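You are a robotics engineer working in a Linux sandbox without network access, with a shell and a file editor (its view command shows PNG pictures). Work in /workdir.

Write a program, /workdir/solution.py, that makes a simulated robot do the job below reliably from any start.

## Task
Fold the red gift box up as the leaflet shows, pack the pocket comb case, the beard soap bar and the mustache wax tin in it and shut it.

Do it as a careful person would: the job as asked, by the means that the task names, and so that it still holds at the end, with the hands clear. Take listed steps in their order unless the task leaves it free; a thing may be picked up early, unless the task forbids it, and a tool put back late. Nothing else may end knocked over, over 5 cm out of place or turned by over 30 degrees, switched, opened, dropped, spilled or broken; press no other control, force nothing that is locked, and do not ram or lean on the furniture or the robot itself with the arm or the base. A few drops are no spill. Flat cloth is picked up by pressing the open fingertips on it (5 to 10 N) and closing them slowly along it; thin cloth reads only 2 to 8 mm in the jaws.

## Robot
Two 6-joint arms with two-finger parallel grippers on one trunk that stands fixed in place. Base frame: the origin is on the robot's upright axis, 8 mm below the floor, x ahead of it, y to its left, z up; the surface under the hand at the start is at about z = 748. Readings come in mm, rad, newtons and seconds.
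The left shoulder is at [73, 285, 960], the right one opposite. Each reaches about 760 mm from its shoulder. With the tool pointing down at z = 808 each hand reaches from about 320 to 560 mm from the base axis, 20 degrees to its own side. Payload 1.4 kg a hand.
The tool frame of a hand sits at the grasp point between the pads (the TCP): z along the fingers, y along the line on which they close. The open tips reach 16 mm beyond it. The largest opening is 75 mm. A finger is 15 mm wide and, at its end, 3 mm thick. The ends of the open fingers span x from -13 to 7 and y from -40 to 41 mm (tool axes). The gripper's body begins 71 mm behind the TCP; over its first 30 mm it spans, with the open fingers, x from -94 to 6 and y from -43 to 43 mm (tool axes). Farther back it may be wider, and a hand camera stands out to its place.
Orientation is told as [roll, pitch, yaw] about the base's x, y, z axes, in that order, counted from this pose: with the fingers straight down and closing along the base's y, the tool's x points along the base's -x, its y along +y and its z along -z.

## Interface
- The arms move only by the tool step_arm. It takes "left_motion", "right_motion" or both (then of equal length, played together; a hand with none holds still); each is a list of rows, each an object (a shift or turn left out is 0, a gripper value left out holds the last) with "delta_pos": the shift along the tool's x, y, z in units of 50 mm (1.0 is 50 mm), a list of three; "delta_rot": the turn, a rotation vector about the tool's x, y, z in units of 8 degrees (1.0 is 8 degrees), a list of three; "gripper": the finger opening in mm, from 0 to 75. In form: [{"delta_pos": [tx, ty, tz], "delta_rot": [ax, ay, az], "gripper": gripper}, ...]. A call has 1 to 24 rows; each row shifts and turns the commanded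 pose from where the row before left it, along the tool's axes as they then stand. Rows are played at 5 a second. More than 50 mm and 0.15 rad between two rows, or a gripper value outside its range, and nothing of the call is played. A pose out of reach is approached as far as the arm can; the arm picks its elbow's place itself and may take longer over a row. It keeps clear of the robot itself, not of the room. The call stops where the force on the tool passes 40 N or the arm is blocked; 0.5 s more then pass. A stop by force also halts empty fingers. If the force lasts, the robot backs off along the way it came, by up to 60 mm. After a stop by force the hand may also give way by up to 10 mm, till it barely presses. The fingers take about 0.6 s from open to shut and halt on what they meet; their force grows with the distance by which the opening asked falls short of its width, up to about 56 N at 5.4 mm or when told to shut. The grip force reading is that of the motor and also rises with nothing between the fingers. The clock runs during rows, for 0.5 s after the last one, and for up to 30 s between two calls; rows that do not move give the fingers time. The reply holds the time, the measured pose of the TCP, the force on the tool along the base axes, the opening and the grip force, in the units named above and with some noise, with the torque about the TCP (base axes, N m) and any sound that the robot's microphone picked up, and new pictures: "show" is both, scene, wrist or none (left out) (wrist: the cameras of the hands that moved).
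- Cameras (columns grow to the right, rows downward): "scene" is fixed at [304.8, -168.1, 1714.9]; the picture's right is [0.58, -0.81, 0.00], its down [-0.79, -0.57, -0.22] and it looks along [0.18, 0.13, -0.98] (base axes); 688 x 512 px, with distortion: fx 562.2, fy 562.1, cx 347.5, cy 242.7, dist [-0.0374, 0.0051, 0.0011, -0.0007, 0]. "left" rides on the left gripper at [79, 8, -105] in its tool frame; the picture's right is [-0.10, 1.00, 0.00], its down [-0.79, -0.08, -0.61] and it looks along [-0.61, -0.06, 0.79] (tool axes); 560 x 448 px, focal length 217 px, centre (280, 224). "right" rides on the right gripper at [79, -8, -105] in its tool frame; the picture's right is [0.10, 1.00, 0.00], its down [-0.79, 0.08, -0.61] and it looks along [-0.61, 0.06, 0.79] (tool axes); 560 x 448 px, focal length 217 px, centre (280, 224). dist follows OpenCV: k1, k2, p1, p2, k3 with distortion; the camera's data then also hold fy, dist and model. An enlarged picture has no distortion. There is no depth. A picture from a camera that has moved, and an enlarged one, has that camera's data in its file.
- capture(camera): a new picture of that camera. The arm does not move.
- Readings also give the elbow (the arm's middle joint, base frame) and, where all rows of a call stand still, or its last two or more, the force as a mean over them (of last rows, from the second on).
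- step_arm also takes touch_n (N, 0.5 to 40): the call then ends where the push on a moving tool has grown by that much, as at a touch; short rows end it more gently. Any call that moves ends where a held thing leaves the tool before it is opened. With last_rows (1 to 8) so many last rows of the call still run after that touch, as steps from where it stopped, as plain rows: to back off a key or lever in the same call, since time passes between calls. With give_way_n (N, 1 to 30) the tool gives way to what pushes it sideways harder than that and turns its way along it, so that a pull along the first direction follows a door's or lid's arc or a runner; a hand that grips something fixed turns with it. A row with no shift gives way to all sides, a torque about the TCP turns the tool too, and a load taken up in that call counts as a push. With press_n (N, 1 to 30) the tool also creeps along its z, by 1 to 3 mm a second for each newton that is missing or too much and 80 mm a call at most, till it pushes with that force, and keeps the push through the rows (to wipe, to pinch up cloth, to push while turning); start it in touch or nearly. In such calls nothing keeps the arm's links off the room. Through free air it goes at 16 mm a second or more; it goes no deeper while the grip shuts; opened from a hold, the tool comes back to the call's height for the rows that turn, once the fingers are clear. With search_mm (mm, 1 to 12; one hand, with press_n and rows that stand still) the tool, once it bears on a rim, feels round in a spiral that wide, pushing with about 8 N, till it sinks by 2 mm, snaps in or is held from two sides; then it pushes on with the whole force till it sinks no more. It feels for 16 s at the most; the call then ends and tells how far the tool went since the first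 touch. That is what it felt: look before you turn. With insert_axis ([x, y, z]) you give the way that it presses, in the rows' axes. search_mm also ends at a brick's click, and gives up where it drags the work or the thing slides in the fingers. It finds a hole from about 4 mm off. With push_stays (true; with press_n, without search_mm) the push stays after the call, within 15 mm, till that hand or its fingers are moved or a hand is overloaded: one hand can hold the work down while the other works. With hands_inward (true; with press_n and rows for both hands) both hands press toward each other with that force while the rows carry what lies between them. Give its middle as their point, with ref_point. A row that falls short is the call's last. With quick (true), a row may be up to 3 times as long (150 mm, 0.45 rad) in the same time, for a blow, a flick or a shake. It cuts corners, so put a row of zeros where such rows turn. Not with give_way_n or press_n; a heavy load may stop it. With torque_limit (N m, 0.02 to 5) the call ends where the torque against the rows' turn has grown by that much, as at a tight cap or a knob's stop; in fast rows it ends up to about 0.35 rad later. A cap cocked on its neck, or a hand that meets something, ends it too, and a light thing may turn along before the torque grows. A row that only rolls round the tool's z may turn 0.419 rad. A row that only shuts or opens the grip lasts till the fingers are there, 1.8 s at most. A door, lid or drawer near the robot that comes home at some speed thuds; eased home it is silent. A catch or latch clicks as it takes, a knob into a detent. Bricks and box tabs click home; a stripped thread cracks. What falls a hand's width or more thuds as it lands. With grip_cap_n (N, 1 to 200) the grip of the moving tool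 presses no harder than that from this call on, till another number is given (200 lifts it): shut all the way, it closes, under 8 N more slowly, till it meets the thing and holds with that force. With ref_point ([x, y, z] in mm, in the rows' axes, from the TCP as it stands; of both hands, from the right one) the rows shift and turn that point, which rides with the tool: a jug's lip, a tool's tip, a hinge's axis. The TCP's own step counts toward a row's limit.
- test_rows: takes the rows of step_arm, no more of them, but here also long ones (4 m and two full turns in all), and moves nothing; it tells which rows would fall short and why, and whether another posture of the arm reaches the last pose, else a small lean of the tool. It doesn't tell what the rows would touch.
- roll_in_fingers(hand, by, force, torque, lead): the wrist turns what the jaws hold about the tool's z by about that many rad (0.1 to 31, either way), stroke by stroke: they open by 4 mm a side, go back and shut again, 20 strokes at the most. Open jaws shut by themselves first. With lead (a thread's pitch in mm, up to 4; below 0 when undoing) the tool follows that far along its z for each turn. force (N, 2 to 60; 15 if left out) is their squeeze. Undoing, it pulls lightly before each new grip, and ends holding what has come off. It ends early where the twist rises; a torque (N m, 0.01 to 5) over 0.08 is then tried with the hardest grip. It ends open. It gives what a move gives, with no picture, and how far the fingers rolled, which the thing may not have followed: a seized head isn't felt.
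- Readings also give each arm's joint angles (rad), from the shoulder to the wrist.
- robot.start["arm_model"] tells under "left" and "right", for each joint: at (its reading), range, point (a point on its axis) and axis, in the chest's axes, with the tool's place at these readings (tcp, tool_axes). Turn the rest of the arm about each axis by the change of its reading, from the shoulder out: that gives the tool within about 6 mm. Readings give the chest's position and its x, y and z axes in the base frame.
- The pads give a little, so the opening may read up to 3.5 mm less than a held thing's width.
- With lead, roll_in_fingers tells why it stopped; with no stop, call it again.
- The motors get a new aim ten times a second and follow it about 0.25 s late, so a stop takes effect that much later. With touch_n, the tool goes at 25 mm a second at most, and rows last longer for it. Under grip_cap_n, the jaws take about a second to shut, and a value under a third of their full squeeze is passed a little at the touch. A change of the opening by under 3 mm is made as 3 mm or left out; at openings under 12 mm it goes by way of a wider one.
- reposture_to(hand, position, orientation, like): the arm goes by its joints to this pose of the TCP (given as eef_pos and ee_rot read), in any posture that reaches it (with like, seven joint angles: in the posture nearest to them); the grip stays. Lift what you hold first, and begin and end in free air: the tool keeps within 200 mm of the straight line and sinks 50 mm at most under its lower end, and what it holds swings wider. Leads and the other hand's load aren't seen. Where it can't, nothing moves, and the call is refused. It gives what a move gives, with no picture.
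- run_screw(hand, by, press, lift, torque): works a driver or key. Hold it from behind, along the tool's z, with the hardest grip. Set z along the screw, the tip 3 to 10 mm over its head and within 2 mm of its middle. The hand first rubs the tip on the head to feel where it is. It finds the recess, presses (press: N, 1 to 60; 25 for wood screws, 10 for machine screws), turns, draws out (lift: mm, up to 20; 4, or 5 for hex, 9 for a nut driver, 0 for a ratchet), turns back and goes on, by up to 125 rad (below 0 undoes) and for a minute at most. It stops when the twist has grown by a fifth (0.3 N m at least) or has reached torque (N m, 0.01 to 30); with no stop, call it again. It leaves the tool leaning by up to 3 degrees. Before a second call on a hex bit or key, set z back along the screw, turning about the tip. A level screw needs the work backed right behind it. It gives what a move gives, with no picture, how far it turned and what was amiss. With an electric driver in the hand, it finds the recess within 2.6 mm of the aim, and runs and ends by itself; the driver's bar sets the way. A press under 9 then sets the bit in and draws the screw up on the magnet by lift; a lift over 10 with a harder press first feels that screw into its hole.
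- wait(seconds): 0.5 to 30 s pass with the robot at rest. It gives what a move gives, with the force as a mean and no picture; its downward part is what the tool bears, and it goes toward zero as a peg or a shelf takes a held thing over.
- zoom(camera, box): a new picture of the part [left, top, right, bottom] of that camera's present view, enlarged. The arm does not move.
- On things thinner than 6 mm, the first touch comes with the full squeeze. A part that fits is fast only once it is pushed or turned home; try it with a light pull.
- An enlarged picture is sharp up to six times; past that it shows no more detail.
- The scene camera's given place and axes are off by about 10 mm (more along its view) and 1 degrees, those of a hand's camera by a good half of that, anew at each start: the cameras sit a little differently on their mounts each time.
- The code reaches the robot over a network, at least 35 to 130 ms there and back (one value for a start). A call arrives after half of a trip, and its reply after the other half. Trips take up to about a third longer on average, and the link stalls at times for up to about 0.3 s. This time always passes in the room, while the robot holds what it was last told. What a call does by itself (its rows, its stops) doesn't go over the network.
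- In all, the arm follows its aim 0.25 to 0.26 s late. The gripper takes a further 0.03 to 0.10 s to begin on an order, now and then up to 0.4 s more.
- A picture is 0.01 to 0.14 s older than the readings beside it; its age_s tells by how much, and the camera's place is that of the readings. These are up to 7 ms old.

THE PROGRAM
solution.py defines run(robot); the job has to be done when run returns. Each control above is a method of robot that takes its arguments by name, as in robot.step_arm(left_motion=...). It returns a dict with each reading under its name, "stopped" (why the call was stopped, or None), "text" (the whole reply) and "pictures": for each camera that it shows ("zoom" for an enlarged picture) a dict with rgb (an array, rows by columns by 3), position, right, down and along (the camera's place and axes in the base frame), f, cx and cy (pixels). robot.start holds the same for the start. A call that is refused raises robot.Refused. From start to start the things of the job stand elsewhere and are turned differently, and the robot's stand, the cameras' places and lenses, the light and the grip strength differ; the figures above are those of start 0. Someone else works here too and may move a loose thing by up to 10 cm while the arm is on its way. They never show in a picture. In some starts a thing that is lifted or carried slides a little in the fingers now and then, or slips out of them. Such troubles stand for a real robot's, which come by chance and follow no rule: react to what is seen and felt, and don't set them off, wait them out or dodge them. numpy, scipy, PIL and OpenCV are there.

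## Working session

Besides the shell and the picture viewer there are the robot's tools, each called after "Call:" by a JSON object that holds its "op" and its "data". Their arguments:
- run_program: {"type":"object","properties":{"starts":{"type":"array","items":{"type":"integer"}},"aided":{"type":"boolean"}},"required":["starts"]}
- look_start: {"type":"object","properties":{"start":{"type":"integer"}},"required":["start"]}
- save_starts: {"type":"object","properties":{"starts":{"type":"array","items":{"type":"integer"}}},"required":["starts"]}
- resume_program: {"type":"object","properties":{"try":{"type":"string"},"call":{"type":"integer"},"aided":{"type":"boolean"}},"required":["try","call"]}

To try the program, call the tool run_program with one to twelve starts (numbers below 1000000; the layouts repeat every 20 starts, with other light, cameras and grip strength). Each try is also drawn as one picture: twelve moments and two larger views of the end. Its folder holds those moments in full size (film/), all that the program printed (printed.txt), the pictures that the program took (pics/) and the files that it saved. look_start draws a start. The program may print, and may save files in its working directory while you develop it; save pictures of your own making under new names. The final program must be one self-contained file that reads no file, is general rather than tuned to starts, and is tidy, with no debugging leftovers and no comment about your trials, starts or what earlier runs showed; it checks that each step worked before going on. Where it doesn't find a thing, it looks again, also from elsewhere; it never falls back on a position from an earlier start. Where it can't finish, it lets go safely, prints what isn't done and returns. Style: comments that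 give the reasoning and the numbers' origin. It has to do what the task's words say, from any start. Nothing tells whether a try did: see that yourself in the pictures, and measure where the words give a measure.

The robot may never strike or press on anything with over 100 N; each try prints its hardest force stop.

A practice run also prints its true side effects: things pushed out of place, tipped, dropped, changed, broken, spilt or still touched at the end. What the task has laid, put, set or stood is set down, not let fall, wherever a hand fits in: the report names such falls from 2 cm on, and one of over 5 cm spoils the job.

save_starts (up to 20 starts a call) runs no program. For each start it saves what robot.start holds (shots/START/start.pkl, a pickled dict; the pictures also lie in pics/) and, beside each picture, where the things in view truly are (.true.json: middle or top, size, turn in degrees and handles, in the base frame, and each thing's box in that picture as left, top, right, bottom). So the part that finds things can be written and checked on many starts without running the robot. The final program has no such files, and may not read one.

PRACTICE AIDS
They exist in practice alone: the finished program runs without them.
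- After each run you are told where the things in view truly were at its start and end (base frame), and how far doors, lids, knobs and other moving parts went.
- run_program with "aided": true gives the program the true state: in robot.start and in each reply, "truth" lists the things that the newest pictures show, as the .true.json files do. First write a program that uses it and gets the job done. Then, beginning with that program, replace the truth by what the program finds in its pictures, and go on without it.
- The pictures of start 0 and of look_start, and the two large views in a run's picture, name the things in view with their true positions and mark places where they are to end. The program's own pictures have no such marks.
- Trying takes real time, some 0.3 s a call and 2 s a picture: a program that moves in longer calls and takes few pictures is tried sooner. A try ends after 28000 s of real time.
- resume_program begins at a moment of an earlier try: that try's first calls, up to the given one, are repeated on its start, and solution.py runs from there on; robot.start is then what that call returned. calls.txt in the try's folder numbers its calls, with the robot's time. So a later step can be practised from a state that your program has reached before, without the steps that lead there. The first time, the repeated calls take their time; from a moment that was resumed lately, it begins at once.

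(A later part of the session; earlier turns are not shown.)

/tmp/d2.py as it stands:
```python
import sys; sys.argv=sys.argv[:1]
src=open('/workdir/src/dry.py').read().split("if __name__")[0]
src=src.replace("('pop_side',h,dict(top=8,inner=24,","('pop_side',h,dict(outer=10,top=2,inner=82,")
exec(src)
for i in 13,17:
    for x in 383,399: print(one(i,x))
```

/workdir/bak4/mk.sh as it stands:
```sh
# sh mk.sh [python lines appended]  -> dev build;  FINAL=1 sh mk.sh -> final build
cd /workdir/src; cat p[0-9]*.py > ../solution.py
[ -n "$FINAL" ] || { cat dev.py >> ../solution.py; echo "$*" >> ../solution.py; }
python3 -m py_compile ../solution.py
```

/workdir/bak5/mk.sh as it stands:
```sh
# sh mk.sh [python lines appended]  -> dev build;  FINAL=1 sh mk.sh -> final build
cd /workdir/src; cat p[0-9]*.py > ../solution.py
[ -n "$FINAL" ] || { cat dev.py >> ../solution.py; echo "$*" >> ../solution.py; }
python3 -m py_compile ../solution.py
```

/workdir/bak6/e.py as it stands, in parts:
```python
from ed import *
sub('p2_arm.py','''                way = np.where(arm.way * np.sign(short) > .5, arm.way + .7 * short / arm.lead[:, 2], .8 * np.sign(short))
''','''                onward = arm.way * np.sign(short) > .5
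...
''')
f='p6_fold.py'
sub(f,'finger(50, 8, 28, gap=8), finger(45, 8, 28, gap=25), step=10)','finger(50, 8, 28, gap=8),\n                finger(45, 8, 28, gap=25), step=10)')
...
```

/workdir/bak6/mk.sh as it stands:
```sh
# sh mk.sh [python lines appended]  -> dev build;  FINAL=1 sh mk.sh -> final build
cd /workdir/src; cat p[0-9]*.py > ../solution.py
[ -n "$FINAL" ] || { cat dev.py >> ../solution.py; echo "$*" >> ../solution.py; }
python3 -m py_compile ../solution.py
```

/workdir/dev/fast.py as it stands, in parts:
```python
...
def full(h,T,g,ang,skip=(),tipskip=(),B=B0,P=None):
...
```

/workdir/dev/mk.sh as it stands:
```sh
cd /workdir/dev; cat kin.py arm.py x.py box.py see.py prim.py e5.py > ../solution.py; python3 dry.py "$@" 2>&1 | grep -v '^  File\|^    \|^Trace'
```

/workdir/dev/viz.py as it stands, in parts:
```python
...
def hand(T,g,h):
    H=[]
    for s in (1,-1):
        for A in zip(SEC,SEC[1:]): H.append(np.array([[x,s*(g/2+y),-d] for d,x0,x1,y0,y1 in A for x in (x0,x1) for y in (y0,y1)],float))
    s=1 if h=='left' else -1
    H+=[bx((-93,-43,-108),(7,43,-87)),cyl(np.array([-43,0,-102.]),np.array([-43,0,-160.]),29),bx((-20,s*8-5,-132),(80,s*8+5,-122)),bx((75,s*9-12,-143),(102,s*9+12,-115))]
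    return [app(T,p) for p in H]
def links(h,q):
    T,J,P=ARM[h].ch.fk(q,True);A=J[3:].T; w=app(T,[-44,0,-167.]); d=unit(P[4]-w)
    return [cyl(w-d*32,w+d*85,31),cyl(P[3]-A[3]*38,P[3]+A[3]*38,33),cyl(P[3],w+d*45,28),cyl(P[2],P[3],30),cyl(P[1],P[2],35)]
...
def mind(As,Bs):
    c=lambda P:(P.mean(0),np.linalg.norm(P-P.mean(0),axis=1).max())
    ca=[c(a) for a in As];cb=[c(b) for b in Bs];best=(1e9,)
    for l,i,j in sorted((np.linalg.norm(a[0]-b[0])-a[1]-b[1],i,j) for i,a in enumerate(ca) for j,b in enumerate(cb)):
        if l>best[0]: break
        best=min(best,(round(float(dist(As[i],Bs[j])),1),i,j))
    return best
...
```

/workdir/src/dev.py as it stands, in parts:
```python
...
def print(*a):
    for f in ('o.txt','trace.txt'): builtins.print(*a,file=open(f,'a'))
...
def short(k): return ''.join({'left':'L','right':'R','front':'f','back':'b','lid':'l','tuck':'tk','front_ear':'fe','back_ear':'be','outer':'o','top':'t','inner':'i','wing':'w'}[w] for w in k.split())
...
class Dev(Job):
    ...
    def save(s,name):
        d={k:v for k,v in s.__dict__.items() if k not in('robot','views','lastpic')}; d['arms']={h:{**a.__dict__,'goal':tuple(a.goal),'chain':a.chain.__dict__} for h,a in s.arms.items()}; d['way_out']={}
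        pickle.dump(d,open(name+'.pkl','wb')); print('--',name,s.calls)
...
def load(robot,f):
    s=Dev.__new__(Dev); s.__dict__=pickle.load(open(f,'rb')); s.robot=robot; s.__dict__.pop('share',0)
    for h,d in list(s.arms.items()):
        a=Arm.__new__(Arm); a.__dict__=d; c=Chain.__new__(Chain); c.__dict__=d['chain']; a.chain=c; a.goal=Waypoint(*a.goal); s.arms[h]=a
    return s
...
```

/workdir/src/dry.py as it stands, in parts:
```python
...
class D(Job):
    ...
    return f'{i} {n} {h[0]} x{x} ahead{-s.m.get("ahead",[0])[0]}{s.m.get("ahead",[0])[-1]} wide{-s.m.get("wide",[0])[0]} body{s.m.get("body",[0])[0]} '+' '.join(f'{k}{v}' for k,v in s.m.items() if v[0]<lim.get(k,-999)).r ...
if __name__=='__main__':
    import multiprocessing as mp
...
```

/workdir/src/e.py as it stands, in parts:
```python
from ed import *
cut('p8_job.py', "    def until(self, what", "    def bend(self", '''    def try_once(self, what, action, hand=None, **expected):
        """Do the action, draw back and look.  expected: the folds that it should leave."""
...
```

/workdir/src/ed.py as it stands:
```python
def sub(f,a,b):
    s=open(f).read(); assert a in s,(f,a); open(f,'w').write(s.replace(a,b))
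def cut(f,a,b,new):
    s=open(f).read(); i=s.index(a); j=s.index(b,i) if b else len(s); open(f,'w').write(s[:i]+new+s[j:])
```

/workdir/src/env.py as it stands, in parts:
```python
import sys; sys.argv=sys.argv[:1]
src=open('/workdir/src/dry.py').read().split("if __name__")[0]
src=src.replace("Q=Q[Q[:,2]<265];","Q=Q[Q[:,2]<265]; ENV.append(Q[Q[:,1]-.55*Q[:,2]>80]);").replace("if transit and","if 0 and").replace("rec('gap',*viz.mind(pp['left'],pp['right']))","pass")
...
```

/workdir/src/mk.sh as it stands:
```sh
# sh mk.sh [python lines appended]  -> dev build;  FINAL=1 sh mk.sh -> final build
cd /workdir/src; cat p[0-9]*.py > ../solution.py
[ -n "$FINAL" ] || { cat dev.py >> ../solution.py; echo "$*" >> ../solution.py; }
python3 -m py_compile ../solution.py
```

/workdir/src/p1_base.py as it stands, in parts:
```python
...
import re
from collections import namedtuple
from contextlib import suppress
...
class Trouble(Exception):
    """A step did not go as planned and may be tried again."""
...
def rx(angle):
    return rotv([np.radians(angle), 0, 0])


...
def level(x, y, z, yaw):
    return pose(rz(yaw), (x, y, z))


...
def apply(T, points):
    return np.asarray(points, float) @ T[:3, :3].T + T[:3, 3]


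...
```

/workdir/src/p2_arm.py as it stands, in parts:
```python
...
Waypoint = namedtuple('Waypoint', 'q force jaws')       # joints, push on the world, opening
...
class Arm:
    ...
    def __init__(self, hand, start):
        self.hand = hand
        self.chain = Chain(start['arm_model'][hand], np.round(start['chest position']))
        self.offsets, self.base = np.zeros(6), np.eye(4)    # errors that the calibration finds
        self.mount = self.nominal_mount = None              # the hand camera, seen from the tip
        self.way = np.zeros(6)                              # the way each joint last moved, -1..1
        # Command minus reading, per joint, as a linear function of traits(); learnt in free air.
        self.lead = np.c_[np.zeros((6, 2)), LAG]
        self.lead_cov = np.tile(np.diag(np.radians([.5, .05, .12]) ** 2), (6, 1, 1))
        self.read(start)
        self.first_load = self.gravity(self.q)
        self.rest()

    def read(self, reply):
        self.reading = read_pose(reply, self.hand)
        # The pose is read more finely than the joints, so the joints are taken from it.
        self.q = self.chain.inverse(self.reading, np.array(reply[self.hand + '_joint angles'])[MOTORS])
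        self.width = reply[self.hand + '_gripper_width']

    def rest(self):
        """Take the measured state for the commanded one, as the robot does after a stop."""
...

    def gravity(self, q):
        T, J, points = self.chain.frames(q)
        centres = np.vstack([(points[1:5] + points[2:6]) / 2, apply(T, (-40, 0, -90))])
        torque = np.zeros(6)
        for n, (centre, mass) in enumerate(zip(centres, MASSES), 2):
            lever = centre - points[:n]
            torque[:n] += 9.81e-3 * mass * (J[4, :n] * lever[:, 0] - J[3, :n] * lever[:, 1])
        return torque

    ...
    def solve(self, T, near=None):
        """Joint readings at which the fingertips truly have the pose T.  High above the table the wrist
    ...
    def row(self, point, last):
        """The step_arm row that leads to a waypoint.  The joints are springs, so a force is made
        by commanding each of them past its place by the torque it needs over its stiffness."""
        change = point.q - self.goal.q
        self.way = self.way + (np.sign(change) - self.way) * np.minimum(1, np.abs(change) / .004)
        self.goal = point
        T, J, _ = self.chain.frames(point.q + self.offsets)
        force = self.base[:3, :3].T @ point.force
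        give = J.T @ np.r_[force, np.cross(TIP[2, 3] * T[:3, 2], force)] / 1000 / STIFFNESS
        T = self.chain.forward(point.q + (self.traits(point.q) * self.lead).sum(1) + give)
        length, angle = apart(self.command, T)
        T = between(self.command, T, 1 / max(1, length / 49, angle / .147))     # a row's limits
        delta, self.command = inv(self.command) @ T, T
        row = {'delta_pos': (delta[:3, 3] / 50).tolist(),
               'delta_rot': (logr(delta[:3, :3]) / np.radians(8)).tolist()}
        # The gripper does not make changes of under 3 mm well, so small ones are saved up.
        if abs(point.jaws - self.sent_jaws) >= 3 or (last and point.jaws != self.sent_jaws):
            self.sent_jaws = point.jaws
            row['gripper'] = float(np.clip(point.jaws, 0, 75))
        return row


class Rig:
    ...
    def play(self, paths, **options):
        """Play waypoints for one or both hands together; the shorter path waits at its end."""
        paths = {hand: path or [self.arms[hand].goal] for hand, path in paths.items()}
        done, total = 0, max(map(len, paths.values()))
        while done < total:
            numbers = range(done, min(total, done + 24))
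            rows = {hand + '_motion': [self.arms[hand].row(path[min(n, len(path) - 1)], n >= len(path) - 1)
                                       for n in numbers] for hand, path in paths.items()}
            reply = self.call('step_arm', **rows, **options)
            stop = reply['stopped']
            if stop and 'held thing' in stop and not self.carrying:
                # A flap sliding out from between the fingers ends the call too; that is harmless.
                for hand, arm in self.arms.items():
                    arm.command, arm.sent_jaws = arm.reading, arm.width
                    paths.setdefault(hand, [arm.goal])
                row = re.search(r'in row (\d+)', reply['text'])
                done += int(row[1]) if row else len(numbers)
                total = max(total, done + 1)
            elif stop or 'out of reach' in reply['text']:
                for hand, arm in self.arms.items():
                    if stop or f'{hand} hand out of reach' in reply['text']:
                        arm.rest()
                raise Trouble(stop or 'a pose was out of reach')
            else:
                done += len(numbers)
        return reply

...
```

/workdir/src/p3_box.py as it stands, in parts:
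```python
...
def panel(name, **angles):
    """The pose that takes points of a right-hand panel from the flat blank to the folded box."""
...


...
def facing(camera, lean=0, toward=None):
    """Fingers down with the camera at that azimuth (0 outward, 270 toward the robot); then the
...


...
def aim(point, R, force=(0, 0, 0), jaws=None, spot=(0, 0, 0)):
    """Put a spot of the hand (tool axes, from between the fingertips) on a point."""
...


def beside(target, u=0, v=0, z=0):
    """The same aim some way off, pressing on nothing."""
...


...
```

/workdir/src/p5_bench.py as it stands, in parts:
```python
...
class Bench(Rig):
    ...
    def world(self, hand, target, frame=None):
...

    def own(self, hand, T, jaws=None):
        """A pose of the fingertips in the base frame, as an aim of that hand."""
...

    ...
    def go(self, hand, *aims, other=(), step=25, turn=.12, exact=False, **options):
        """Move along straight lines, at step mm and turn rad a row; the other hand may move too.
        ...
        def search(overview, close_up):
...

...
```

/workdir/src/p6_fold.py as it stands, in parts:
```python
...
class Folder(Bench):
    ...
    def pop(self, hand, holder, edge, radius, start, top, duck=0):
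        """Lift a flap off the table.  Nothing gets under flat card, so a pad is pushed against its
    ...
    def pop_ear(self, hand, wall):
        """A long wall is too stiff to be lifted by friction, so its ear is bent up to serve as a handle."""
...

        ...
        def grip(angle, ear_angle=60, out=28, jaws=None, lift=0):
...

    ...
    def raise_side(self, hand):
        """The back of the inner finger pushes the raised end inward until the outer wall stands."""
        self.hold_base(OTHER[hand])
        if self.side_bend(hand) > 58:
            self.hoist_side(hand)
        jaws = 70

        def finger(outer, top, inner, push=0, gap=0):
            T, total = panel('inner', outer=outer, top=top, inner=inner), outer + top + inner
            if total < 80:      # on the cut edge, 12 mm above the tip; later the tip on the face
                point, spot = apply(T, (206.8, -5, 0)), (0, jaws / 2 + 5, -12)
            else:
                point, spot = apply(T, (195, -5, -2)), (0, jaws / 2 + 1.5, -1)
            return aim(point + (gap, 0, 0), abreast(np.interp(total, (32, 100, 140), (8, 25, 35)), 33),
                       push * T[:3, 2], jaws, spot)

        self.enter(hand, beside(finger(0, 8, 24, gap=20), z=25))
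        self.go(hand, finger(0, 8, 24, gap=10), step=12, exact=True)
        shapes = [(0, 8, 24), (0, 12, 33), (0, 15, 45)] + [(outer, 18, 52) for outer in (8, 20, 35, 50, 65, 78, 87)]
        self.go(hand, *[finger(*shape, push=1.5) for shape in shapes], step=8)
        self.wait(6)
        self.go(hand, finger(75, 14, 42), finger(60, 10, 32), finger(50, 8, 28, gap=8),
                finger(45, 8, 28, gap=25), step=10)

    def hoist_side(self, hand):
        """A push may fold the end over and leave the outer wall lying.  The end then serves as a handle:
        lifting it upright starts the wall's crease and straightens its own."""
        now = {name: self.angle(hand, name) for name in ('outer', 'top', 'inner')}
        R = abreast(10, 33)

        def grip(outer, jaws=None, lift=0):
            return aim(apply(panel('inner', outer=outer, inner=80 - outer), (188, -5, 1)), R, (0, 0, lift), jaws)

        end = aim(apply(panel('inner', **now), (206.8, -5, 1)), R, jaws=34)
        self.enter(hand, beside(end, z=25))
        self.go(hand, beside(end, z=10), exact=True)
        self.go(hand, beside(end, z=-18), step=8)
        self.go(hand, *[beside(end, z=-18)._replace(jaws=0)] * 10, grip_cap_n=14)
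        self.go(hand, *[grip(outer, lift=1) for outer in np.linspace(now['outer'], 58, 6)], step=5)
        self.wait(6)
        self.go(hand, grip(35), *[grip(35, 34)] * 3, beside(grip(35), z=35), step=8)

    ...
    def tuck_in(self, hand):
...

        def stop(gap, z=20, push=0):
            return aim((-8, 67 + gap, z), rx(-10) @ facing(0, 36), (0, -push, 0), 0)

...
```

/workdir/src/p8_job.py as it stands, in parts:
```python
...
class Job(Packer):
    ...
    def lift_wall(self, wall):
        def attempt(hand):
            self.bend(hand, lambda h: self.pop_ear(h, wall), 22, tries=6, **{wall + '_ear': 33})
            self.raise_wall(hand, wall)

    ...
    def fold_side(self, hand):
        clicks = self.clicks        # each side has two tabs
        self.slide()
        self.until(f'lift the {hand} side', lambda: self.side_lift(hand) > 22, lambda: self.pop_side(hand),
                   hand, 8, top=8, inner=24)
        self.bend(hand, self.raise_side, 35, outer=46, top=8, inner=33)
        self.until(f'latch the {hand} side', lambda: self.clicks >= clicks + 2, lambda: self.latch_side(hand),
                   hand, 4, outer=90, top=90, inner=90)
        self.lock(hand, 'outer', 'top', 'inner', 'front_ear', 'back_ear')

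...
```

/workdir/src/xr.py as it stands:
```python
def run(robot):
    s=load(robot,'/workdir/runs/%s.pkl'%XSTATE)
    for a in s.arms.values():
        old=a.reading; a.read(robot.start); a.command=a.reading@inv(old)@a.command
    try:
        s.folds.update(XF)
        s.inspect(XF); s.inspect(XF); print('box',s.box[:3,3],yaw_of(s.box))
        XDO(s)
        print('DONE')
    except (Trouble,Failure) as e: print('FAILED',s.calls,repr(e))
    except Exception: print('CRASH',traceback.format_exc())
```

```bash
cd /workdir/src; grep -n "^SEC" ../dev/viz.py; cat > /tmp/d4.py <<'EOF'
import sys,pickle; sys.argv=sys.argv[:1]
src=open('/workdir/src/dry.py').read().split("if __name__")[0]
exec(src)
s=D(R); s.box=level(394,0,740,-90)
def parts(h,A):
    a=s.arms[h]; T=s.world(h,A).pose; q=a.solve(T); return viz.hand(T,A.jaws,h)+viz.links(h,q), T
def rear(lid,u): return apply(panel('lid', back=90, lid=lid), (u, 193.7, -4))
def pinch(front,lid,u,lean):
    a,b=np.r_[u,front],rear(lid,u); Rr=rx(np.degrees(np.arctan2(b[2]-a[2],b[1]-a[1])))@facing(0,lean); return aim((a+b)/2,Rr,(0,0,0),min(75,norm(b-a)))
for ur,lr,rk,ul,ll in [(-8,36,-10,5,38),(-8,42,-10,5,38),(-8,45,-10,5,38),(-5,42,-10,5,38),(-8,36,-10,5,44),(-8,42,-10,5,42),(-8,42,-14,5,38)]:
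    PR,TR=parts('right',aim((ur,64,18),rx(rk)@facing(0,lr),jaws=0)); o=[]
    for lid,tuck in (45,72),(45,80),(50,72),(50,80),(57,72),(57,85):
        _,end,height=apply(panel('tuck',back=90,lid=lid,tuck=tuck),(5,275.6,0))
        PL,TL=parts('left',pinch((end+7,height+23),lid-8,ul,ll)); o.append(viz.mind(PL,PR))
    PL,TL=parts('left',pinch((-36,99),48,ul,ll)); o.append(viz.mind(PL,PR))
    ang={k.replace('_',' '):90 for k in s.folds}; ang.update(lid=45,tuck=75)
    print((ur,lr,rk,ul,ll),[int(x[0]) for x in o],o[0][1:],'low',[int(p[:,2].min()-740) for p in PR[-9:-5]],'card',fast.full('right',inv(s.box)@TR,0,ang,B=s.box,P=PR)[2])
EOF
python3 /tmp/d4.py
```

```text
9:SEC=[(0,-7,7,0,3),(30,-33,7,1.2,10),(57,-57,7,2.5,21),(73,-90,7,3,29),(87,-93,7,3,29)]
(-8, 36, -10, 5, 38) [11, 15, 19, 22, 29, 35, 37] (1, 8) low [75, 107, 66, 46] card (-3.7, '1:back')
(-8, 42, -10, 5, 38) [15, 19, 23, 25, 32, 38, 39] (1, 8) low [69, 102, 52, 31] card (-4.9, '1:back')
(-8, 45, -10, 5, 38) [16, 20, 24, 27, 34, 40, 40] (1, 8) low [66, 99, 44, 23] card (-4.8, '1:back')
(-5, 42, -10, 5, 38) [15, 19, 23, 26, 33, 39, 40] (1, 8) low [69, 102, 52, 31] card (-4.5, '1:back')
(-8, 36, -10, 5, 44) [12, 16, 20, 22, 29, 35, 37] (1, 8) low [75, 107, 66, 46] card (-3.7, '1:back')
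(-8, 42, -10, 5, 42) [15, 18, 22, 25, 33, 38, 39] (1, 8) low [69, 102, 52, 31] card (-4.9, '1:back')
(-8, 42, -14, 5, 38) [23, 26, 30, 34, 41, 46, 47] (1, 8) low [65, 99, 50, 29] card (-3.2, '1:lid')
```

```bash
cd /workdir/src; grep -n "^from\|^import" p1_base.py; python3 - <<'EOF'
from ed import *
sub('p2_arm.py','''        self.read(start)
        self.first_load''','''        self.before_rows = deque(maxlen=24)                 # what was commanded before each of the last rows
        self.read(start)
        self.first_load''')
sub('p2_arm.py','''    def gravity(self, q):''','''    def take_back(self, count):
        """Forget the last rows, which the robot has not played."""
        for _ in range(count):
            self.command, self.sent_jaws, self.goal = self.before_rows.pop()

    def gravity(self, q):''')
sub('p2_arm.py','''        change = point.q - self.goal.q
''','''        self.before_rows.append((self.command, self.sent_jaws, self.goal))
        change = point.q - self.goal.q
''')
cut('p2_arm.py',"            elif stop or 'out of reach' in reply['text']:","            else:\n                done += len(numbers)",'''            elif stop:
                for arm in self.arms.values():
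                    arm.rest()
                raise Trouble(stop)
            elif short := re.search(r'.*out of reach.*?row (\\d+).*', reply['text']):
                # That row is the call's last for both hands, but only the one that fell short is reset.
                for hand in paths:
                    self.arms[hand].take_back(len(numbers) - int(short[1]))
                    if f'{hand} hand out of reach' in reply['text']:
                        self.arms[hand].rest()
                raise Trouble(short[0])
''')
sub('p1_base.py','from collections import namedtuple','from collections import deque, namedtuple')
sub('p8_job.py',"self.pop_ear(h, wall), 22, tries=6,","self.pop_ear(h, wall), 22, tries=10,")
sub('p8_job.py',"self.raise_side, 35, outer=46,","self.raise_side, 35, tries=5, outer=46,")
sub('dev.py',"{**a.__dict__,'goal':tuple(a.goal),","{**a.__dict__,'before_rows':0,'goal':tuple(a.goal),")
sub('dev.py',"a.goal=Waypoint(*a.goal);","a.goal=Waypoint(*a.goal); a.before_rows=deque(maxlen=24);")
EOF
grep -h "out of reach" ../runs/*/o.txt | grep -o "out of reach.*" | sed 's/[0-9.]\+/N/g' | cut -c1-110 | sort | uniq -c | sort -rn | head -20; grep -h "tuck_in:25 left hand out" -B3 -A6 ../runs/1*/trace.txt | head -24 | cut -c1-170
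```

```text
15:import re
16:from collections import namedtuple
17:from contextlib import suppress
18:from functools import lru_cache
20:import cv2
21:import numpy as np
22:from numpy.linalg import inv, norm
23:from scipy.optimize import least_squares
24:from scipy.spatial import ConvexHull, cKDTree
25:from scipy.spatial.transform import Rotation
     22 out of reach, approached as far as the arm can: row N (row N: the arm would meet the robot's body; short by N 
     15 out of reach, approached as far as the arm can: row N (row N: the arm would meet the other arm; short by N mm 
     14 out of reach
      1 out of reach') ['stand_long_walls:N', 'bend:N', 'until:N', 'back_off:N', 'go:N', 'go:N', 'play:N']
1043 tuck_in:22 R[ -7.2  78.  109.4] g0 F[ 1 -3  0] 
1048 tuck_in:23 R[-7.5 70.7 17.5] g0 F[0 1 0] 
1050 tuck_in:24 L[ 43.7 -16.2 182.2] g75 F[ 2 -3  0] 
  !! 1053 tuck_in:25 left hand out of reach, approached as far as the arm can: row 1 (row 1: the arm would meet the other arm; short by 8.0 mm and 0.017 rad)
fold the lid: a pose was out of reach
  !! 1054 back_off:13 left hand out of reach, approached as far as the arm can: row 1 (row 1: the arm would meet the other arm; short by 10.0 mm and 0.017 rad)
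  !! 1055 back_off:13 left hand out of reach, approached as far as the arm can: row 1 (row 1: the arm would meet the other arm; short by 11.0 mm and 0.035 rad)
  !! 1056 back_off:13 left hand out of reach, approached as far as the arm can: row 1 (row 1: the arm would meet the other arm; short by 13.0 mm and 0.035 rad)
1057 back_off:13 R[24.8 76.6 64.2] g10 F[ 0  3 -3] 
1058 withdraw:6 L[222.5 -18.5 153.7] g75 F[-1  1 -1] 
--
1065 tuck_in:22 R[ -6.8  78.2 108.9] g0 F[ 1 -3  0] 
1067 tuck_in:23 R[-8.5 71.1 20.4] g0 F[0 0 0] 
1069 tuck_in:24 L[ 42.7 -20.7 183.8] g75 F[ 1 -2 -1] 
  !! 1070 tuck_in:25 left hand out of reach, approached as far as the arm can: row 3 (row 3: the arm would meet the other arm; short by 6.0 mm and 0.0 rad)
fold the lid: a pose was out of reach
1071 back_off:13 L[ 35.6 -11.6 196.6] g75 F[ 0 -1 -1] 
1072 back_off:13 R[21.3 75.9 70.7] g10 F[-1 -1 -1] 
1073 withdraw:6 L[221.   -8.5 206.4] g75 F[-1  1  0] 
1074 withdraw:6 R[224.8  57.6 102.5] g10 F[-1  0 -1] 
1078 tuck_in r l=40 tk=61
1080 tuck_in:22 R[ -7.4  79.  108.1] g0 F[ 2 -4  0] 
1082 tuck_in:23 R[-7.5 70.8 19.6] g0 F[ 1 -1  0] 
1084 tuck_in:24 L[ 43.  -22.4 179.7] g75 F[ 1 -2 -1] 
```

```bash
cd /workdir/src; sed -i 's/^for ur,lr,rk,ul,ll in .*/for ur,lr,rk,ul,ll in [(-8,36,-16,5,38),(-8,40,-16,5,38),(-8,40,-18,5,38),(-8,40,-20,5,38)]:/; s/for lid,tuck in (45,72),/for lid,tuck in (45,62),(45,72),/' /tmp/d4.py; python3 /tmp/d4.py
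```

```text
(-8, 36, -16, 5, 38) [20, 24, 27, 31, 35, 42, 48, 48] (2, 8) low [69, 103, 64, 44] card (-0.5, '1:back')
(-8, 40, -16, 5, 38) [22, 26, 29, 33, 37, 44, 49, 49] (1, 8) low [65, 100, 54, 33] card (-1.7, '1:lid')
(-8, 40, -18, 5, 38) [26, 30, 33, 37, 41, 48, 53, 53] (2, 8) low [63, 98, 53, 32] card (-0.4, '1:back')
(-8, 40, -20, 5, 38) [31, 34, 37, 42, 45, 53, 56, 56] (2, 8) low [61, 97, 53, 31] card (1.0, '1:back')
```

```bash
cd /workdir/src; python3 - <<'EOF'
from ed import *
sub('p6_fold.py','''        def stop(gap, z=20, push=0):
            return aim((-8, 67 + gap, z), rx(-10) @ facing(0, 36), (0, -push, 0), 0)''','''        def stop(gap, z=20, push=0):        # leaning back, the finger lies flat on the wall and clears the other hand
            return aim((-8, 65 + gap, z), rx(-16) @ facing(0, 39), (0, -push, 0), 0)''')
EOF
python3 dry.py "[(27,383),(27,399)]"; sh mk.sh "$(cat xr.py)
XSTATE='147_start155/fold_flaps'; XF=dict(lid=49,tuck=75)
def XDO(s):
    def err(t): print(t,[np.round(a.error(),1) for a in s.arms.values()])
    s.park(); s.withdraw(); err('before')
    try: s.go('left',beside(s.here('left'),0,-170,-40),other=[beside(s.here('right'),60,60,0)],step=8)
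    except Trouble as t: print('T',t)
    s.park(); s.withdraw(); err('after')
    s.shut_lid()"
```

```text
27 tuck_in r x383 ahead115[ 50 207 168] wide13 body79  
27 tuck_in r x399 ahead116[ 51 208 167] wide13 body93  
```

Call:
{"op": "resume_program", "data": {"try": "146_start155", "call": 1115, "aided": true}}

```text
start 155: the program ran to its end; ended at 2077 s after 56 calls; force stops 0; side effects: none; picture: runs/150_start155/film.png
truly, at the start (base frame, mm): red gift box middle [421.0, 48.0, 744.0], turned 8.0 degrees; pocket comb case middle [533.0, -148.0, 751.0], turned 154.0 degrees; red gift box inside top [420.0, 52.0, 745.0], turned 8.0 degrees; beard soap bar middle [408.0, -253.0, 753.0], turned -169.0 degrees; mustache wax tin middle [220.0, 203.0, 752.0], turned 91.0 degrees; red gift box left back ear middle [300.0, 115.0, 744.0], turned to 0.0 degrees (shut 90.0, open 0.0); red gift box left wall top middle [273.0, 27.0, 744.0], turned to 0.0 degrees (shut 90.0, open 0.0); red gift box left inner wall middle [243.0, 23.0, 744.0], turned to 0.0 degrees (shut 90.0, open 0.0); red gift box left outer wall middle [304.0, 32.0, 744.0], turned to -0.0 degrees (shut 90.0, open 0.0); red gift box left lid wing middle [296.0, 203.0, 744.0], turned to 0.0 degrees (shut 90.0, open 0.0); red gift box left front ear middle [323.0, -50.0, 744.0], turned to -0.0 degrees (shut 90.0, open 0.0); red gift box back wall middle [409.0, 132.0, 744.0], turned to -0.0 degrees (shut 90.0, open 0.0); red gift box lid middle [397.0, 215.0, 744.0], turned to -0.0 degrees (shut 90.0, open 0.0); red gift box front wall middle [433.0, -36.0, 744.0], turned to 0.0 degrees (shut 90.0, open 0.0); red gift box tuck flap middle [386.0, 295.0, 744.0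], turned to -0.0 degrees (shut 90.0, open 0.0); red gift box right back ear middle [519.0, 146.0, 744.0], turned to 0.0 degrees (shut 90.0, open 0.0)
truly, at the end (base frame, mm): red gift box middle [399.0, -3.0, 744.0], turned -93.0 degrees; pocket comb case middle [378.0, -17.0, 753.0], turned -98.0 degrees; beard soap bar middle [421.0, -39.0, 755.0], turned -92.0 degrees; red gift box right wall top middle [394.0, -90.0, 802.0], turned to 93.1 degrees (shut 90.0, open 0.0); red gift box left wall top middle [403.0, 83.0, 802.0], turned to 95.7 degrees (shut 90.0, open 0.0); red gift box right outer wall middle [394.0, -92.0, 773.0], turned to 89.6 degrees (shut 90.0, open 0.0); red gift box right inner wall middle [394.0, -87.0, 773.0], turned to 86.2 degrees (shut 90.0, open 0.0); red gift box right lid wing middle [394.0, -81.0, 778.0], turned to 94.9 degrees (shut 90.0, open 0.0); red gift box left outer wall middle [403.0, 85.0, 773.0], turned to 89.6 degrees (shut 90.0, open 0.0); red gift box left inner wall middle [403.0, 80.0, 773.0], turned to 83.6 degrees (shut 90.0, open 0.0); red gift box left lid wing middle [402.0, 75.0, 778.0], turned to 94.5 degrees (shut 90.0, open 0.0); red gift box lid middle [399.0, -3.0, 800.0], turned to 91.1 degrees (shut 90.0, open 0.0); red gift box front wall middle [342.0, 0.0, 773.0], turned to 89.4 degrees (shut 90.0, open 0.0); red gift box tuck flap middle [344.0, -1.0, 772.0], turned to 88.4 degrees (shut 90.0, open 0.0); red gift box back wall middle [454.0, -6.0, 773.0], turned to 91.0 degrees (shut 90.0, open 0.0)
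truly, parts that move: red gift box left back ear turns from 90 (shut) to 0 (open) degrees: 0 at the start, 0 to 0 on the way, 0 at the end; red gift box left wall top turns from 90 (shut) to 0 (open) degrees: 0 at the start, 0 to 95.7 on the way, 95.7 at the end; red gift box left inner wall turns from 90 (shut) to 0 (open) degrees: 0 at the start, 0 to 83.6 on the way, 83.6 at the end; red gift box left outer wall turns from 90 (shut) to 0 (open) degrees: -0 at the start, -0 to 89.6 on the way, 89.6 at the end; red gift box left lid wing turns from 90 (shut) to 0 (open) degrees: 0 at the start, 0 to 94.5 on the way, 94.5 at the end; red gift box left front ear turns from 90 (shut) to 0 (open) degrees: -0 at the start, -0 to -0 on the way, -0 at the end; red gift box back wall turns from 90 (shut) to 0 (open) degrees: -0 at the start, -0 to 91.3 on the way, 91 at the end; red gift box lid turns from 90 (shut) to 0 (open) degrees: -0 at the start, -0 to 91.1 on the way, 91.1 at the end
```

```bash
cd /workdir; d=$(ls -td runs/1*/ | head -1); echo $d; cut -c1-200 $d/o.txt; cut -c1-160 $d/trace.txt | grep tuck_in:; cd src; sh mk.sh "$(cat xr.py)
XSTATE='147_start154/fold_left_side'; XF={'right outer':8,'right top':2,'right inner':78}
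def XDO(s): s.fold_right_side()"
```

```text
runs/150_start155/
1127 fold_tuck r mv[3 0 1] Lw=99(94) l=49 tk=72
1130 fold_tuck r l=49 Rw=103(95) tk=72
box [394.2  -1.8 744.5] -92.5393176001481
before [array([ 3.3, -0.9,  4. ]), array([ 0.9, -0.7,  3. ])]
  !! 1133 XDO:3 left hand out of reach, approached as far as the arm can: row 18 (row 18: the arm would meet the robot's body; short by 5.0 mm and 0.017 rad)
T left hand out of reach, approached as far as the arm can: row 18 (row 18: the arm would meet the robot's body; short by 5.0 mm and 0.017 rad)
after [array([-2.3,  0.9,  0.7]), array([0.6, 0.1, 2.6])]
1167 tuck_in r sh0.69 l=86 tk=88(96)
1180 press_lid r sh0.70 l=90
DONE
1137 tuck_in:21 R[ -8.6  75.1 110.7] g0 F[ 1 -4  0]  Lw=94 l=46 Ri=86 Rt=93 Rw=95
1142 tuck_in:22 R[-8.1 66.1 14.7] g0 F[ 0  0 -1] 
1144 tuck_in:23 L[ 45.2 -32.9 163.9] g73 F[ 1 -2  0] 
1149 tuck_in:24 L[  4.2 -30.  125.3] g73 F[ 1 -1 -1] 
1150 tuck_in:25 R[-7.9 65.7 18.6] g0 F[-1  3  0] 
1151 tuck_in:32 L[  2.7 -36.1  97.6] g70 F[-1  1  0] R[-6.1 60.3 17.9] g0 F[ 1  0 -1]  l=56 tk=90
1152 tuck_in:32 L[  1.3 -33.2 100.9] g58 F[ 0 -1  0] R[-6.2 60.3 18. ] g0 F[1 1 0]  tk=96
1153 tuck_in:32 L[  1.5 -25.8 106.5] g52 F[ 0 -3  1] R[-6.3 60.3 18. ] g0 F[0 1 0]  l=50 tk=106
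1154 tuck_in:32 L[  1.8 -18.4 109.4] g40 F[ 0 -3  2] R[-6.6 59.4 18.1] g0 F[ 0  2 -1]  l=45 tk=121
1155 tuck_in:32 L[  3.  -17.3 105.9] g40 F[ 0 -3  2] R[-7.  59.1 18.1] g0 F[0 3 0]  l=48 tk=128
1156 tuck_in:32 L[  2.  -25.2  94.4] g40 F[ 0 -1  1] R[-6.8 59.5 18.2] g0 F[-1  3  0]  l=57 tk=123
1157 tuck_in:32 L[  1.7 -28.   86. ] g37 F[ 1 -1  1] R[-6.8 59.5 18.2] g0 F[-1  2 -1]  l=60
1158 tuck_in:35 L[  3.2 -49.2  79.5] g57 F[ 0 -2  1] R[-6. 62. 18.] g0 F[0 0 0]  l=72 tk=102
1159 tuck_in:36 L[  3.3 -50.5  66.2] g57 F[-1  0  1]  l=83 tk=96
1160 tuck_in:39 L[ 50.4 -61.3 124.1] g75 F[-1  1 -1] R[-9.3 76.9 22.7] g0 F[ 1 -3  0] 
1161 tuck_in:40 R[ -8.2  78.9 107.7] g0 F[ 0 -2  0] 
```

Call:
{"op": "resume_program", "data": {"try": "146_start154", "call": 777, "aided": true}}

```text
start 154: the program ran to its end; ended at 1695 s after 180 calls; force stops 2, the hardest at 40 N; side effects: none; picture: runs/151_start154/film.png
truly, at the start (base frame, mm): red gift box middle [298.0, -159.0, 742.0], turned -97.0 degrees; pocket comb case middle [478.0, -444.0, 749.0], turned 73.0 degrees; red gift box inside top [302.0, -159.0, 743.0], turned -97.0 degrees; beard soap bar middle [292.0, -422.0, 750.0], turned 68.0 degrees; mustache wax tin middle [326.0, 195.0, 750.0], turned -111.0 degrees; red gift box left wall top middle [315.0, -11.0, 742.0], turned to 0.0 degrees (shut 90.0, open 0.0); red gift box left outer wall middle [311.0, -42.0, 742.0], turned to -0.0 degrees (shut 90.0, open 0.0); red gift box left front ear middle [228.0, -40.0, 742.0], turned to -0.0 degrees (shut 90.0, open 0.0); red gift box left inner wall middle [318.0, 19.0, 742.0], turned to 0.0 degrees (shut 90.0, open 0.0); red gift box left back ear middle [393.0, -59.0, 742.0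], turned to 0.0 degrees (shut 90.0, open 0.0); red gift box front wall middle [214.0, -149.0, 742.0], turned to 0.0 degrees (shut 90.0, open 0.0); red gift box right outer wall middle [285.0, -276.0, 742.0], turned to -0.0 degrees (shut 90.0, open 0.0); red gift box right wall top middle [281.0, -307.0, 742.0], turned to 0.0 degrees (shut 90.0, open 0.0); red gift box right inner wall middle [278.0, -338.0, 742.0], turned to 0.0 degrees (shut 90.0, open 0.0); red gift box right front ear middle [203.0, -259.0, 742.0], turned to -0.0 degrees (shut 90.0, open 0.0); red gift box right back ear middle [368.0, -278.0, 742.0], turned to 0.0 degrees (shut 90.0, open 0.0)
truly, at the end (base frame, mm): red gift box middle [396.0, 12.0, 742.0], turned -92.0 degrees; pocket comb case middle [478.0, -444.0, 749.0], turned 73.0 degrees; red gift box inside top [400.0, 12.0, 743.0], turned -92.0 degrees; beard soap bar middle [348.0, -442.0, 750.0], turned 158.0 degrees; mustache wax tin middle [421.0, 358.0, 750.0], turned -80.0 degrees; red gift box right inner wall middle [391.0, -125.0, 794.0], turned to 81.7 degrees (shut 90.0, open 0.0); red gift box left lid wing middle [458.0, 112.0, 857.0], turned to -0.1 degrees (shut 90.0, open 0.0); red gift box left wall top middle [399.0, 98.0, 800.0], turned to 87.7 degrees (shut 90.0, open 0.0); red gift box right wall top middle [391.0, -132.0, 766.0], turned to 1.5 degrees (shut 90.0, open 0.0); red gift box left front ear middle [367.0, 99.0, 770.0], turned to 89.5 degrees (shut 90.0, open 0.0); red gift box right lid wing middle [451.0, -92.0, 857.0], turned to -0.4 degrees (shut 90.0, open 0.0); red gift box left outer wall middle [400.0, 101.0, 771.0], turned to 89.5 degrees (shut 90.0, open 0.0); red gift box left inner wall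 middle [399.0, 96.0, 772.0], turned to 91.5 degrees (shut 90.0, open 0.0); red gift box right outer wall middle [392.0, -103.0, 754.0], turned to 23.3 degrees (shut 90.0, open 0.0); red gift box left back ear middle [431.0, 97.0, 770.0], turned to 89.5 degrees (shut 90.0, open 0.0); red gift box right front ear middle [361.0, -72.0, 770.0], turned to 91.6 degrees (shut 90.0, open 0.0)
truly, parts that move: red gift box left wall top turns from 90 (shut) to 0 (open) degrees: 0 at the start, -0.2 to 102.1 on the way, 87.7 at the end; red gift box left outer wall turns from 90 (shut) to 0 (open) degrees: -0 at the start, -0.3 to 90.5 on the way, 89.5 at the end; red gift box left front ear turns from 90 (shut) to 0 (open) degrees: -0 at the start, -31 to 156.7 on the way, 89.5 at the end; red gift box left inner wall turns from 90 (shut) to 0 (open) degrees: 0 at the start, 0 to 99.3 on the way, 91.5 at the end; red gift box left back ear turns from 90 (shut) to 0 (open) degrees: 0 at the start, -32.8 to 162.7 on the way, 89.5 at the end; red gift box front wall turns from 90 (shut) to 0 (open) degrees: 0 at the start, 0 to 153.1 on the way, 88.4 at the end; red gift box right outer wall turns from 90 (shut) to 0 (open) degrees: -0 at the start, -0.2 to 57.4 on the way, 23.3 at the end; red gift box right wall top turns from 90 (shut) to 0 (open) degrees: 0 at the start, -2.6 to 14.9 on the way, 1.5 at the end
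```

```bash
cd /workdir; d=$(ls -td runs/1*/ | head -1); echo $d; cut -c1-200 $d/o.txt; cut -c1-160 $d/trace.txt | grep -E 'hoist|raise_side:'
```

```text
runs/151_start154/
686 latch_side l Ri=49(79) Ro=9 Rt=32(2)
689 latch_side l Ri=42(79) Ro=9 Rt=39(2)
box [394.1   3.2 743.2] -89.6672493303217
727 raise_side r Ri=51(82) Ro=21 Rt=33(2)
760 raise_side r mv[-4  0  0] Ri=56(79) Ro=23 Rt=24(2)
798 raise_side r mv[-3  0  0] Ri=58(76) Ro=26 Rt=18(2)
828 raise_side r mv[-3  0  0] Ri=62(80) Ro=24 Rt=18(2)
863 raise_side r Ri=69(82) Ro=24 Rt=13(2)
FAILED 863 Failure('could not fold the right outer')
700 hoist_side:10 R[153.9   0.5  96.4] g34 F[ 1 -1  0]  Ri=79 Rt=1.5 Rw=-0.5
705 hoist_side:11 R[148.7  -2.4  80.6] g34 F[-1  1 -1]  Ro=10
706 hoist_side:12 R[151.4  -1.1  54.3] g34 F[-1  1  1] 
707 hoist_side:13 R[153.7  -1.2  52.3] g2 F[ 0 -1  1] box[-2.  -0.4 -0.1] Ri=73 Rt=-0.5
708 hoist_side:14 R[133.2  -1.6  89.3] g2 F[ 0  1 -4] box[-1.6 -0.4  0.1] Ri=34 Ro=49 Rt=-2.2
709 hoist_side:15 box[-1.6 -0.4  0.1]
710 hoist_side:16 R[147.1  -2.2 110.4] g33 F[ 0 -1  0] box[-1.6 -0.4  0.1] Ri=55 Ro=25 Rt=-1.0
712 raise_side:16 R[263.    8.5  45.1] g70 F[0 1 1] box[-1.6 -0.4  0.1]
717 raise_side:17 R[249.4   4.7  17.4] g70 F[0 0 0] box[-1.6 -0.4  0.1]
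719 raise_side:19 R[90.5 -4.4 53.7] g70 F[ 1 -1  2] box[-1.6 -0.4  0.1] Ri=140 Ro=22 Rt=9
720 raise_side:20 box[-1.6 -0.4  0.1]
721 raise_side:21 R[200.7   0.3  78.7] g70 F[-1  1  0] box[-1.6 -0.4  0.1] Ri=82 Rt=1.5
736 hoist_side:10 R[132.   -1.  102.3] g34 F[ 0 -1  0] 
741 hoist_side:11 R[130.6  -4.9  89.1] g34 F[-1  0  0] 
742 hoist_side:12 R[132.4  -3.8  62.2] g34 F[0 1 0] 
743 hoist_side:13 R[144.3  -5.   56.9] g1 F[1 0 1] box[-5.6  0.9 -0.3] Ri=68 Ro=17 Rt=-2.1
744 hoist_side:14 R[128.3  -3.3  87.9] g1 F[-2 -1 -4] box[-5.2  0.9 -0.5] Ri=30 Ro=52
745 hoist_side:15 box[-5.   0.9 -0.5]
746 hoist_side:16 R[145.6  -3.7 109.8] g34 F[ 0  0 -1] box[-4.8  0.7 -0.7] Ri=51 Ro=27 Rt=-1.1
748 raise_side:16 R[263.2   6.1  42.9] g70 F[1 0 1] box[-4.7  0.9 -0.5]
750 raise_side:17 R[248.6   2.1  15.3] g70 F[0 1 1] box[-4.7  0.9 -0.5]
752 raise_side:19 R[95.  -7.9 49.3] g70 F[ 2 -1  3] box[-5.5  0.7 -0.6] Ri=135 Ro=16 Rt=8
753 raise_side:20 box[-5.5  0.7 -0.6]
754 raise_side:21 R[200.1  -0.9  78.6] g70 F[0 1 0] box[-5.6  0.7 -0.5] Ri=79 Ro=23 Rt=1.5
771 hoist_side:10 R[132.2  -4.3 106.5] g34 F[ 2 -1  0] 
776 hoist_side:11 R[131.7  -5.9  90.7] g34 F[0 0 1] 
777 hoist_side:12 R[136.4  -2.5  64.1] g34 F[-1  1  1] 
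778 hoist_side:13 R[144.6  -3.2  59.5] g1 F[1 0 1] box[-4.4  0.7 -0.2] Rfe=92 Ri=65 Ro=21 Rt=-2.2
779 hoist_side:14 R[126.5  -2.1  88.4] g1 F[-1  2 -5] box[-4.2  0.7 -0.1] Ri=26 Ro=55
780 hoist_side:15 box[-4.   0.7 -0.1]
781 hoist_side:16 R[144.5  -4.7 109.2] g34 F[ 0  0 -1] box[-3.6 -0.1 -0.4] Ri=48 Ro=29 Rt=-0.7
783 raise_side:16 R[261.1   3.8  43.7] g70 F[0 0 1] box[-3.6 -0.1 -0.4]
788 raise_side:17 R[247.4   0.3  15.3] g70 F[0 0 1] box[-3.6 -0.1 -0.4]
790 raise_side:19 R[103.2  -7.3  45.9] g70 F[ 4 -1  2] box[-4.9 -0.1 -0.5] Ri=130 Ro=15 Rt=8
791 raise_side:20 box[-5.2 -0.1 -0.5] Ri=134
792 raise_side:21 R[199.3  -3.3  77.3] g70 F[ 0 -1  0] box[-5.  -0.1 -0.6] Ri=76 Ro=25 Rt=1.5
806 hoist_side:10 R[133.8  -5.9 106.7] g34 F[ 2 -1  0] 
809 hoist_side:11 R[131.   -5.8  92.8] g34 F[-1  1  0] 
810 hoist_side:12 R[134.   -4.5  66.5] g34 F[0 0 0] 
811 hoist_side:13 R[144.3  -6.5  62.1] g2 F[1 0 0] box[-3.9  0.2 -0.2] Ri=63 Ro=22 Rt=-2.2
812 hoist_side:14 R[128.6  -4.3  88.3] g2 F[ 0  1 -4] box[-3.9  0.4  0. ] Ri=29 Ro=54
813 hoist_side:15 box[-3.9  0.4  0. ]
814 hoist_side:16 R[144.5  -5.3 108.1] g33 F[1 0 0] box[-3.9  0.4  0. ] Ri=50 Ro=29 Rt=-1.2
816 raise_side:16 R[259.8   3.6  43.2] g70 F[ 1 -1  1] box[-3.9  0.4 -0. ]
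818 raise_side:17 R[248.3   1.4  14.3] g70 F[0 0 0] box[-3.9  0.4 -0. ]
820 raise_side:19 R[96.6 -8.6 48.5] g70 F[ 3 -2  3] box[-4.9  0.4 -0. ] Ri=137 Ro=16 Rt=9
821 raise_side:20 box[-4.9  0.4 -0. ]
822 raise_side:21 R[198.5  -3.2  77.7] g70 F[-1  2  0] box[-4.9  0.4  0. ] Ri=80 Ro=23 Rt=1.5
837 hoist_side:10 R[132.1  -4.5 103.4] g34 F[ 1 -2 -1] 
841 hoist_side:11 R[130.9  -5.4  91.2] g34 F[ 0  0 -2] 
842 hoist_side:12 R[131.   -4.3  63.9] g34 F[0 0 1] 
843 hoist_side:13 R[144.9  -7.1  57.2] g2 F[ 3 -1  1] box[-3.7 -0.1  0.2] Ri=66 Ro=21 Rt=-2.6
844 hoist_side:14 R[125.6  -4.6  87.1] g2 F[-1  0 -5] box[-3.1  0.9  0.8] Ri=25 Ro=57
845 hoist_side:15 box[-2.7  0.9  0.6]
846 hoist_side:16 R[142.6  -5.1 108.7] g33 F[-1  1 -2] box[-2.7  0.1  0.4] Ri=46 Ro=30 Rt=-1.2
848 raise_side:16 R[260.4   4.8  43.2] g70 F[0 0 1] box[-2.6  0.1  0.4]
853 raise_side:17 R[249.    0.8  14. ] g70 F[0 0 0] box[-2.6  0.1  0.4]
855 raise_side:19 R[107.9  -9.   42.6] g70 F[ 5 -1  1] box[-2.7  0.1  0.4] Ri=129 Ro=14 Rt=8
856 raise_side:20 box[-3.   0.1  0.5] Ri=140 Ro=19
857 raise_side:21 R[198.6  -3.8  78.1] g70 F[-1  1  0] box[-2.9  0.1  0.4] Ri=82 Ro=23 Rt=1.5
```

```bash
cd /workdir/src; grep -hE 'raise_side:(17|19) .*i=' ../runs/1[2-4]*/trace.txt | grep -oE '[LR]i=[0-9]+' | cut -d= -f2 | sort -n | tr '\n' ' '; python3 - <<'EOF'
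from ed import *
sub('p6_fold.py','''            self.hoist_side(hand)
''','''            return self.hoist_side(hand)
''')
sub('p6_fold.py',"np.linspace(now['outer'], 58, 6)","np.linspace(now['outer'], 87, 9)")
sub('p6_fold.py',"self.go(hand, grip(35), *[grip(35, 34)] * 3, beside(grip(35), z=35), step=8)","self.go(hand, grip(70), grip(50), *[grip(50, 34)] * 3, beside(grip(50), z=35), step=8)")
sub('p6_fold.py',"lifting it upright starts the wall's crease and straightens its own.","carried up and in, it bends the wall's crease and straightens its own.")
EOF
python3 /tmp/d2.py;  sh mk.sh "$(cat xr.py)
XSTATE='147_start154/fold_left_side'; XF={'right outer':8,'right top':2,'right inner':78}
def XDO(s): s.fold_right_side()"
```

```text
9 9 10 10 10 11 12 12 12 12 12 13 13 14 14 15 16 16 18 19 19 20 20 20 21 23 23 23 23 24 24 24 25 25 25 26 26 27 28 28 28 28 28 28 28 29 30 30 30 30 30 30 31 31 31 31 32 32 32 33 33 34 35 35 36 36 36 37 39 45 46 48 48 49 51 51 51 52 52 52 55 55 55 55 56 56 57 57 57 58 59 59 60 60 62 63 65 66 69 70 13 raise_side l x383 ahead-3[41 -2  0] wide57 body44  
13 raise_side l x399 ahead-3[41 -2  0] wide57 body60  
17 raise_side r x383 ahead-3[-41  -2   0] wide57 body44  
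17 raise_side r x399 ahead-3[-41  -2   0] wide57 body60  
```

Call:
{"op": "resume_program", "data": {"try": "146_start154", "call": 777, "aided": true}}

```text
start 154: the program ran to its end; ended at 1791 s after 239 calls; force stops 0; side effects: none; picture: runs/152_start154/film.png
truly, at the start (base frame, mm): red gift box middle [298.0, -159.0, 742.0], turned -97.0 degrees; pocket comb case middle [478.0, -444.0, 749.0], turned 73.0 degrees; red gift box inside top [302.0, -159.0, 743.0], turned -97.0 degrees; beard soap bar middle [292.0, -422.0, 750.0], turned 68.0 degrees; mustache wax tin middle [326.0, 195.0, 750.0], turned -111.0 degrees; red gift box left wall top middle [315.0, -11.0, 742.0], turned to 0.0 degrees (shut 90.0, open 0.0); red gift box left outer wall middle [311.0, -42.0, 742.0], turned to -0.0 degrees (shut 90.0, open 0.0); red gift box left front ear middle [228.0, -40.0, 742.0], turned to -0.0 degrees (shut 90.0, open 0.0); red gift box left inner wall middle [318.0, 19.0, 742.0], turned to 0.0 degrees (shut 90.0, open 0.0); red gift box left back ear middle [393.0, -59.0, 742.0], turned to 0.0 degrees (shut 90.0, open 0.0); red gift box front wall middle [214.0, -149.0, 742.0], turned to 0.0 degrees (shut 90.0, open 0.0); red gift box right outer wall middle [285.0, -276.0, 742.0], turned to -0.0 degrees (shut 90.0, open 0.0); red gift box right wall top middle [281.0, -307.0, 742.0], turned to 0.0 degrees (shut 90.0, open 0.0); red gift box right inner wall middle [278.0, -338.0, 742.0], turned to 0.0 degrees (shut 90.0, open 0.0); red gift box right front ear middle [203.0, -259.0, 742.0], turned to -0.0 degrees (shut 90.0, open 0.0); red gift box right back ear middle [368.0, -278.0, 742.0], turned to 0.0 degrees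 (shut 90.0, open 0.0)
truly, at the end (base frame, mm): red gift box middle [403.0, 7.0, 742.0], turned -92.0 degrees; pocket comb case middle [478.0, -444.0, 749.0], turned 73.0 degrees; red gift box inside top [407.0, 6.0, 743.0], turned -92.0 degrees; beard soap bar middle [348.0, -442.0, 750.0], turned 158.0 degrees; mustache wax tin middle [421.0, 358.0, 750.0], turned -80.0 degrees; red gift box right wall top middle [397.0, -118.0, 790.0], turned to 30.6 degrees (shut 90.0, open 0.0); red gift box left lid wing middle [464.0, 106.0, 857.0], turned to -0.1 degrees (shut 90.0, open 0.0); red gift box left wall top middle [406.0, 93.0, 800.0], turned to 96.0 degrees (shut 90.0, open 0.0); red gift box right inner wall middle [399.0, -91.0, 802.0], turned to 78.0 degrees (shut 90.0, open 0.0); red gift box right lid wing middle [456.0, -97.0, 857.0], turned to -0.4 degrees (shut 90.0, open 0.0); red gift box left outer wall middle [406.0, 95.0, 771.0], turned to 89.6 degrees (shut 90.0, open 0.0); red gift box right outer wall middle [398.0, -100.0, 765.0], turned to 51.8 degrees (shut 90.0, open 0.0); red gift box left inner wall middle [406.0, 90.0, 771.0], turned to 84.0 degrees (shut 90.0, open 0.0); red gift box right front ear middle [367.0, -78.0, 770.0], turned to 89.2 degrees (shut 90.0, open 0.0); red gift box left back ear middle [438.0, 91.0, 770.0], turned to 89.5 degrees (shut 90.0, open 0.0); red gift box right back ear middle [431.0, -81.0, 770.0], turned to 89.1 degrees (shut 90.0, open 0.0)
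truly, parts that move: red gift box left wall top turns from 90 (shut) to 0 (open) degrees: 0 at the start, 0 to 96.1 on the way, 96 at the end; red gift box left outer wall turns from 90 (shut) to 0 (open) degrees: -0 at the start, -0 to 90.5 on the way, 89.6 at the end; red gift box left front ear turns from 90 (shut) to 0 (open) degrees: -0 at the start, -0 to 89.5 on the way, 89.5 at the end; red gift box left inner wall turns from 90 (shut) to 0 (open) degrees: 0 at the start, 0 to 92 on the way, 84 at the end; red gift box left back ear turns from 90 (shut) to 0 (open) degrees: 0 at the start, 0 to 90.5 on the way, 89.5 at the end; red gift box front wall turns from 90 (shut) to 0 (open) degrees: 0 at the start, 0 to 88.8 on the way, 88.8 at the end; red gift box right outer wall turns from 90 (shut) to 0 (open) degrees: -0 at the start, -0 to 90.5 on the way, 51.8 at the end; red gift box right wall top turns from 90 (shut) to 0 (open) degrees: 0 at the start, -2.5 to 55.4 on the way, 30.6 at the end
```

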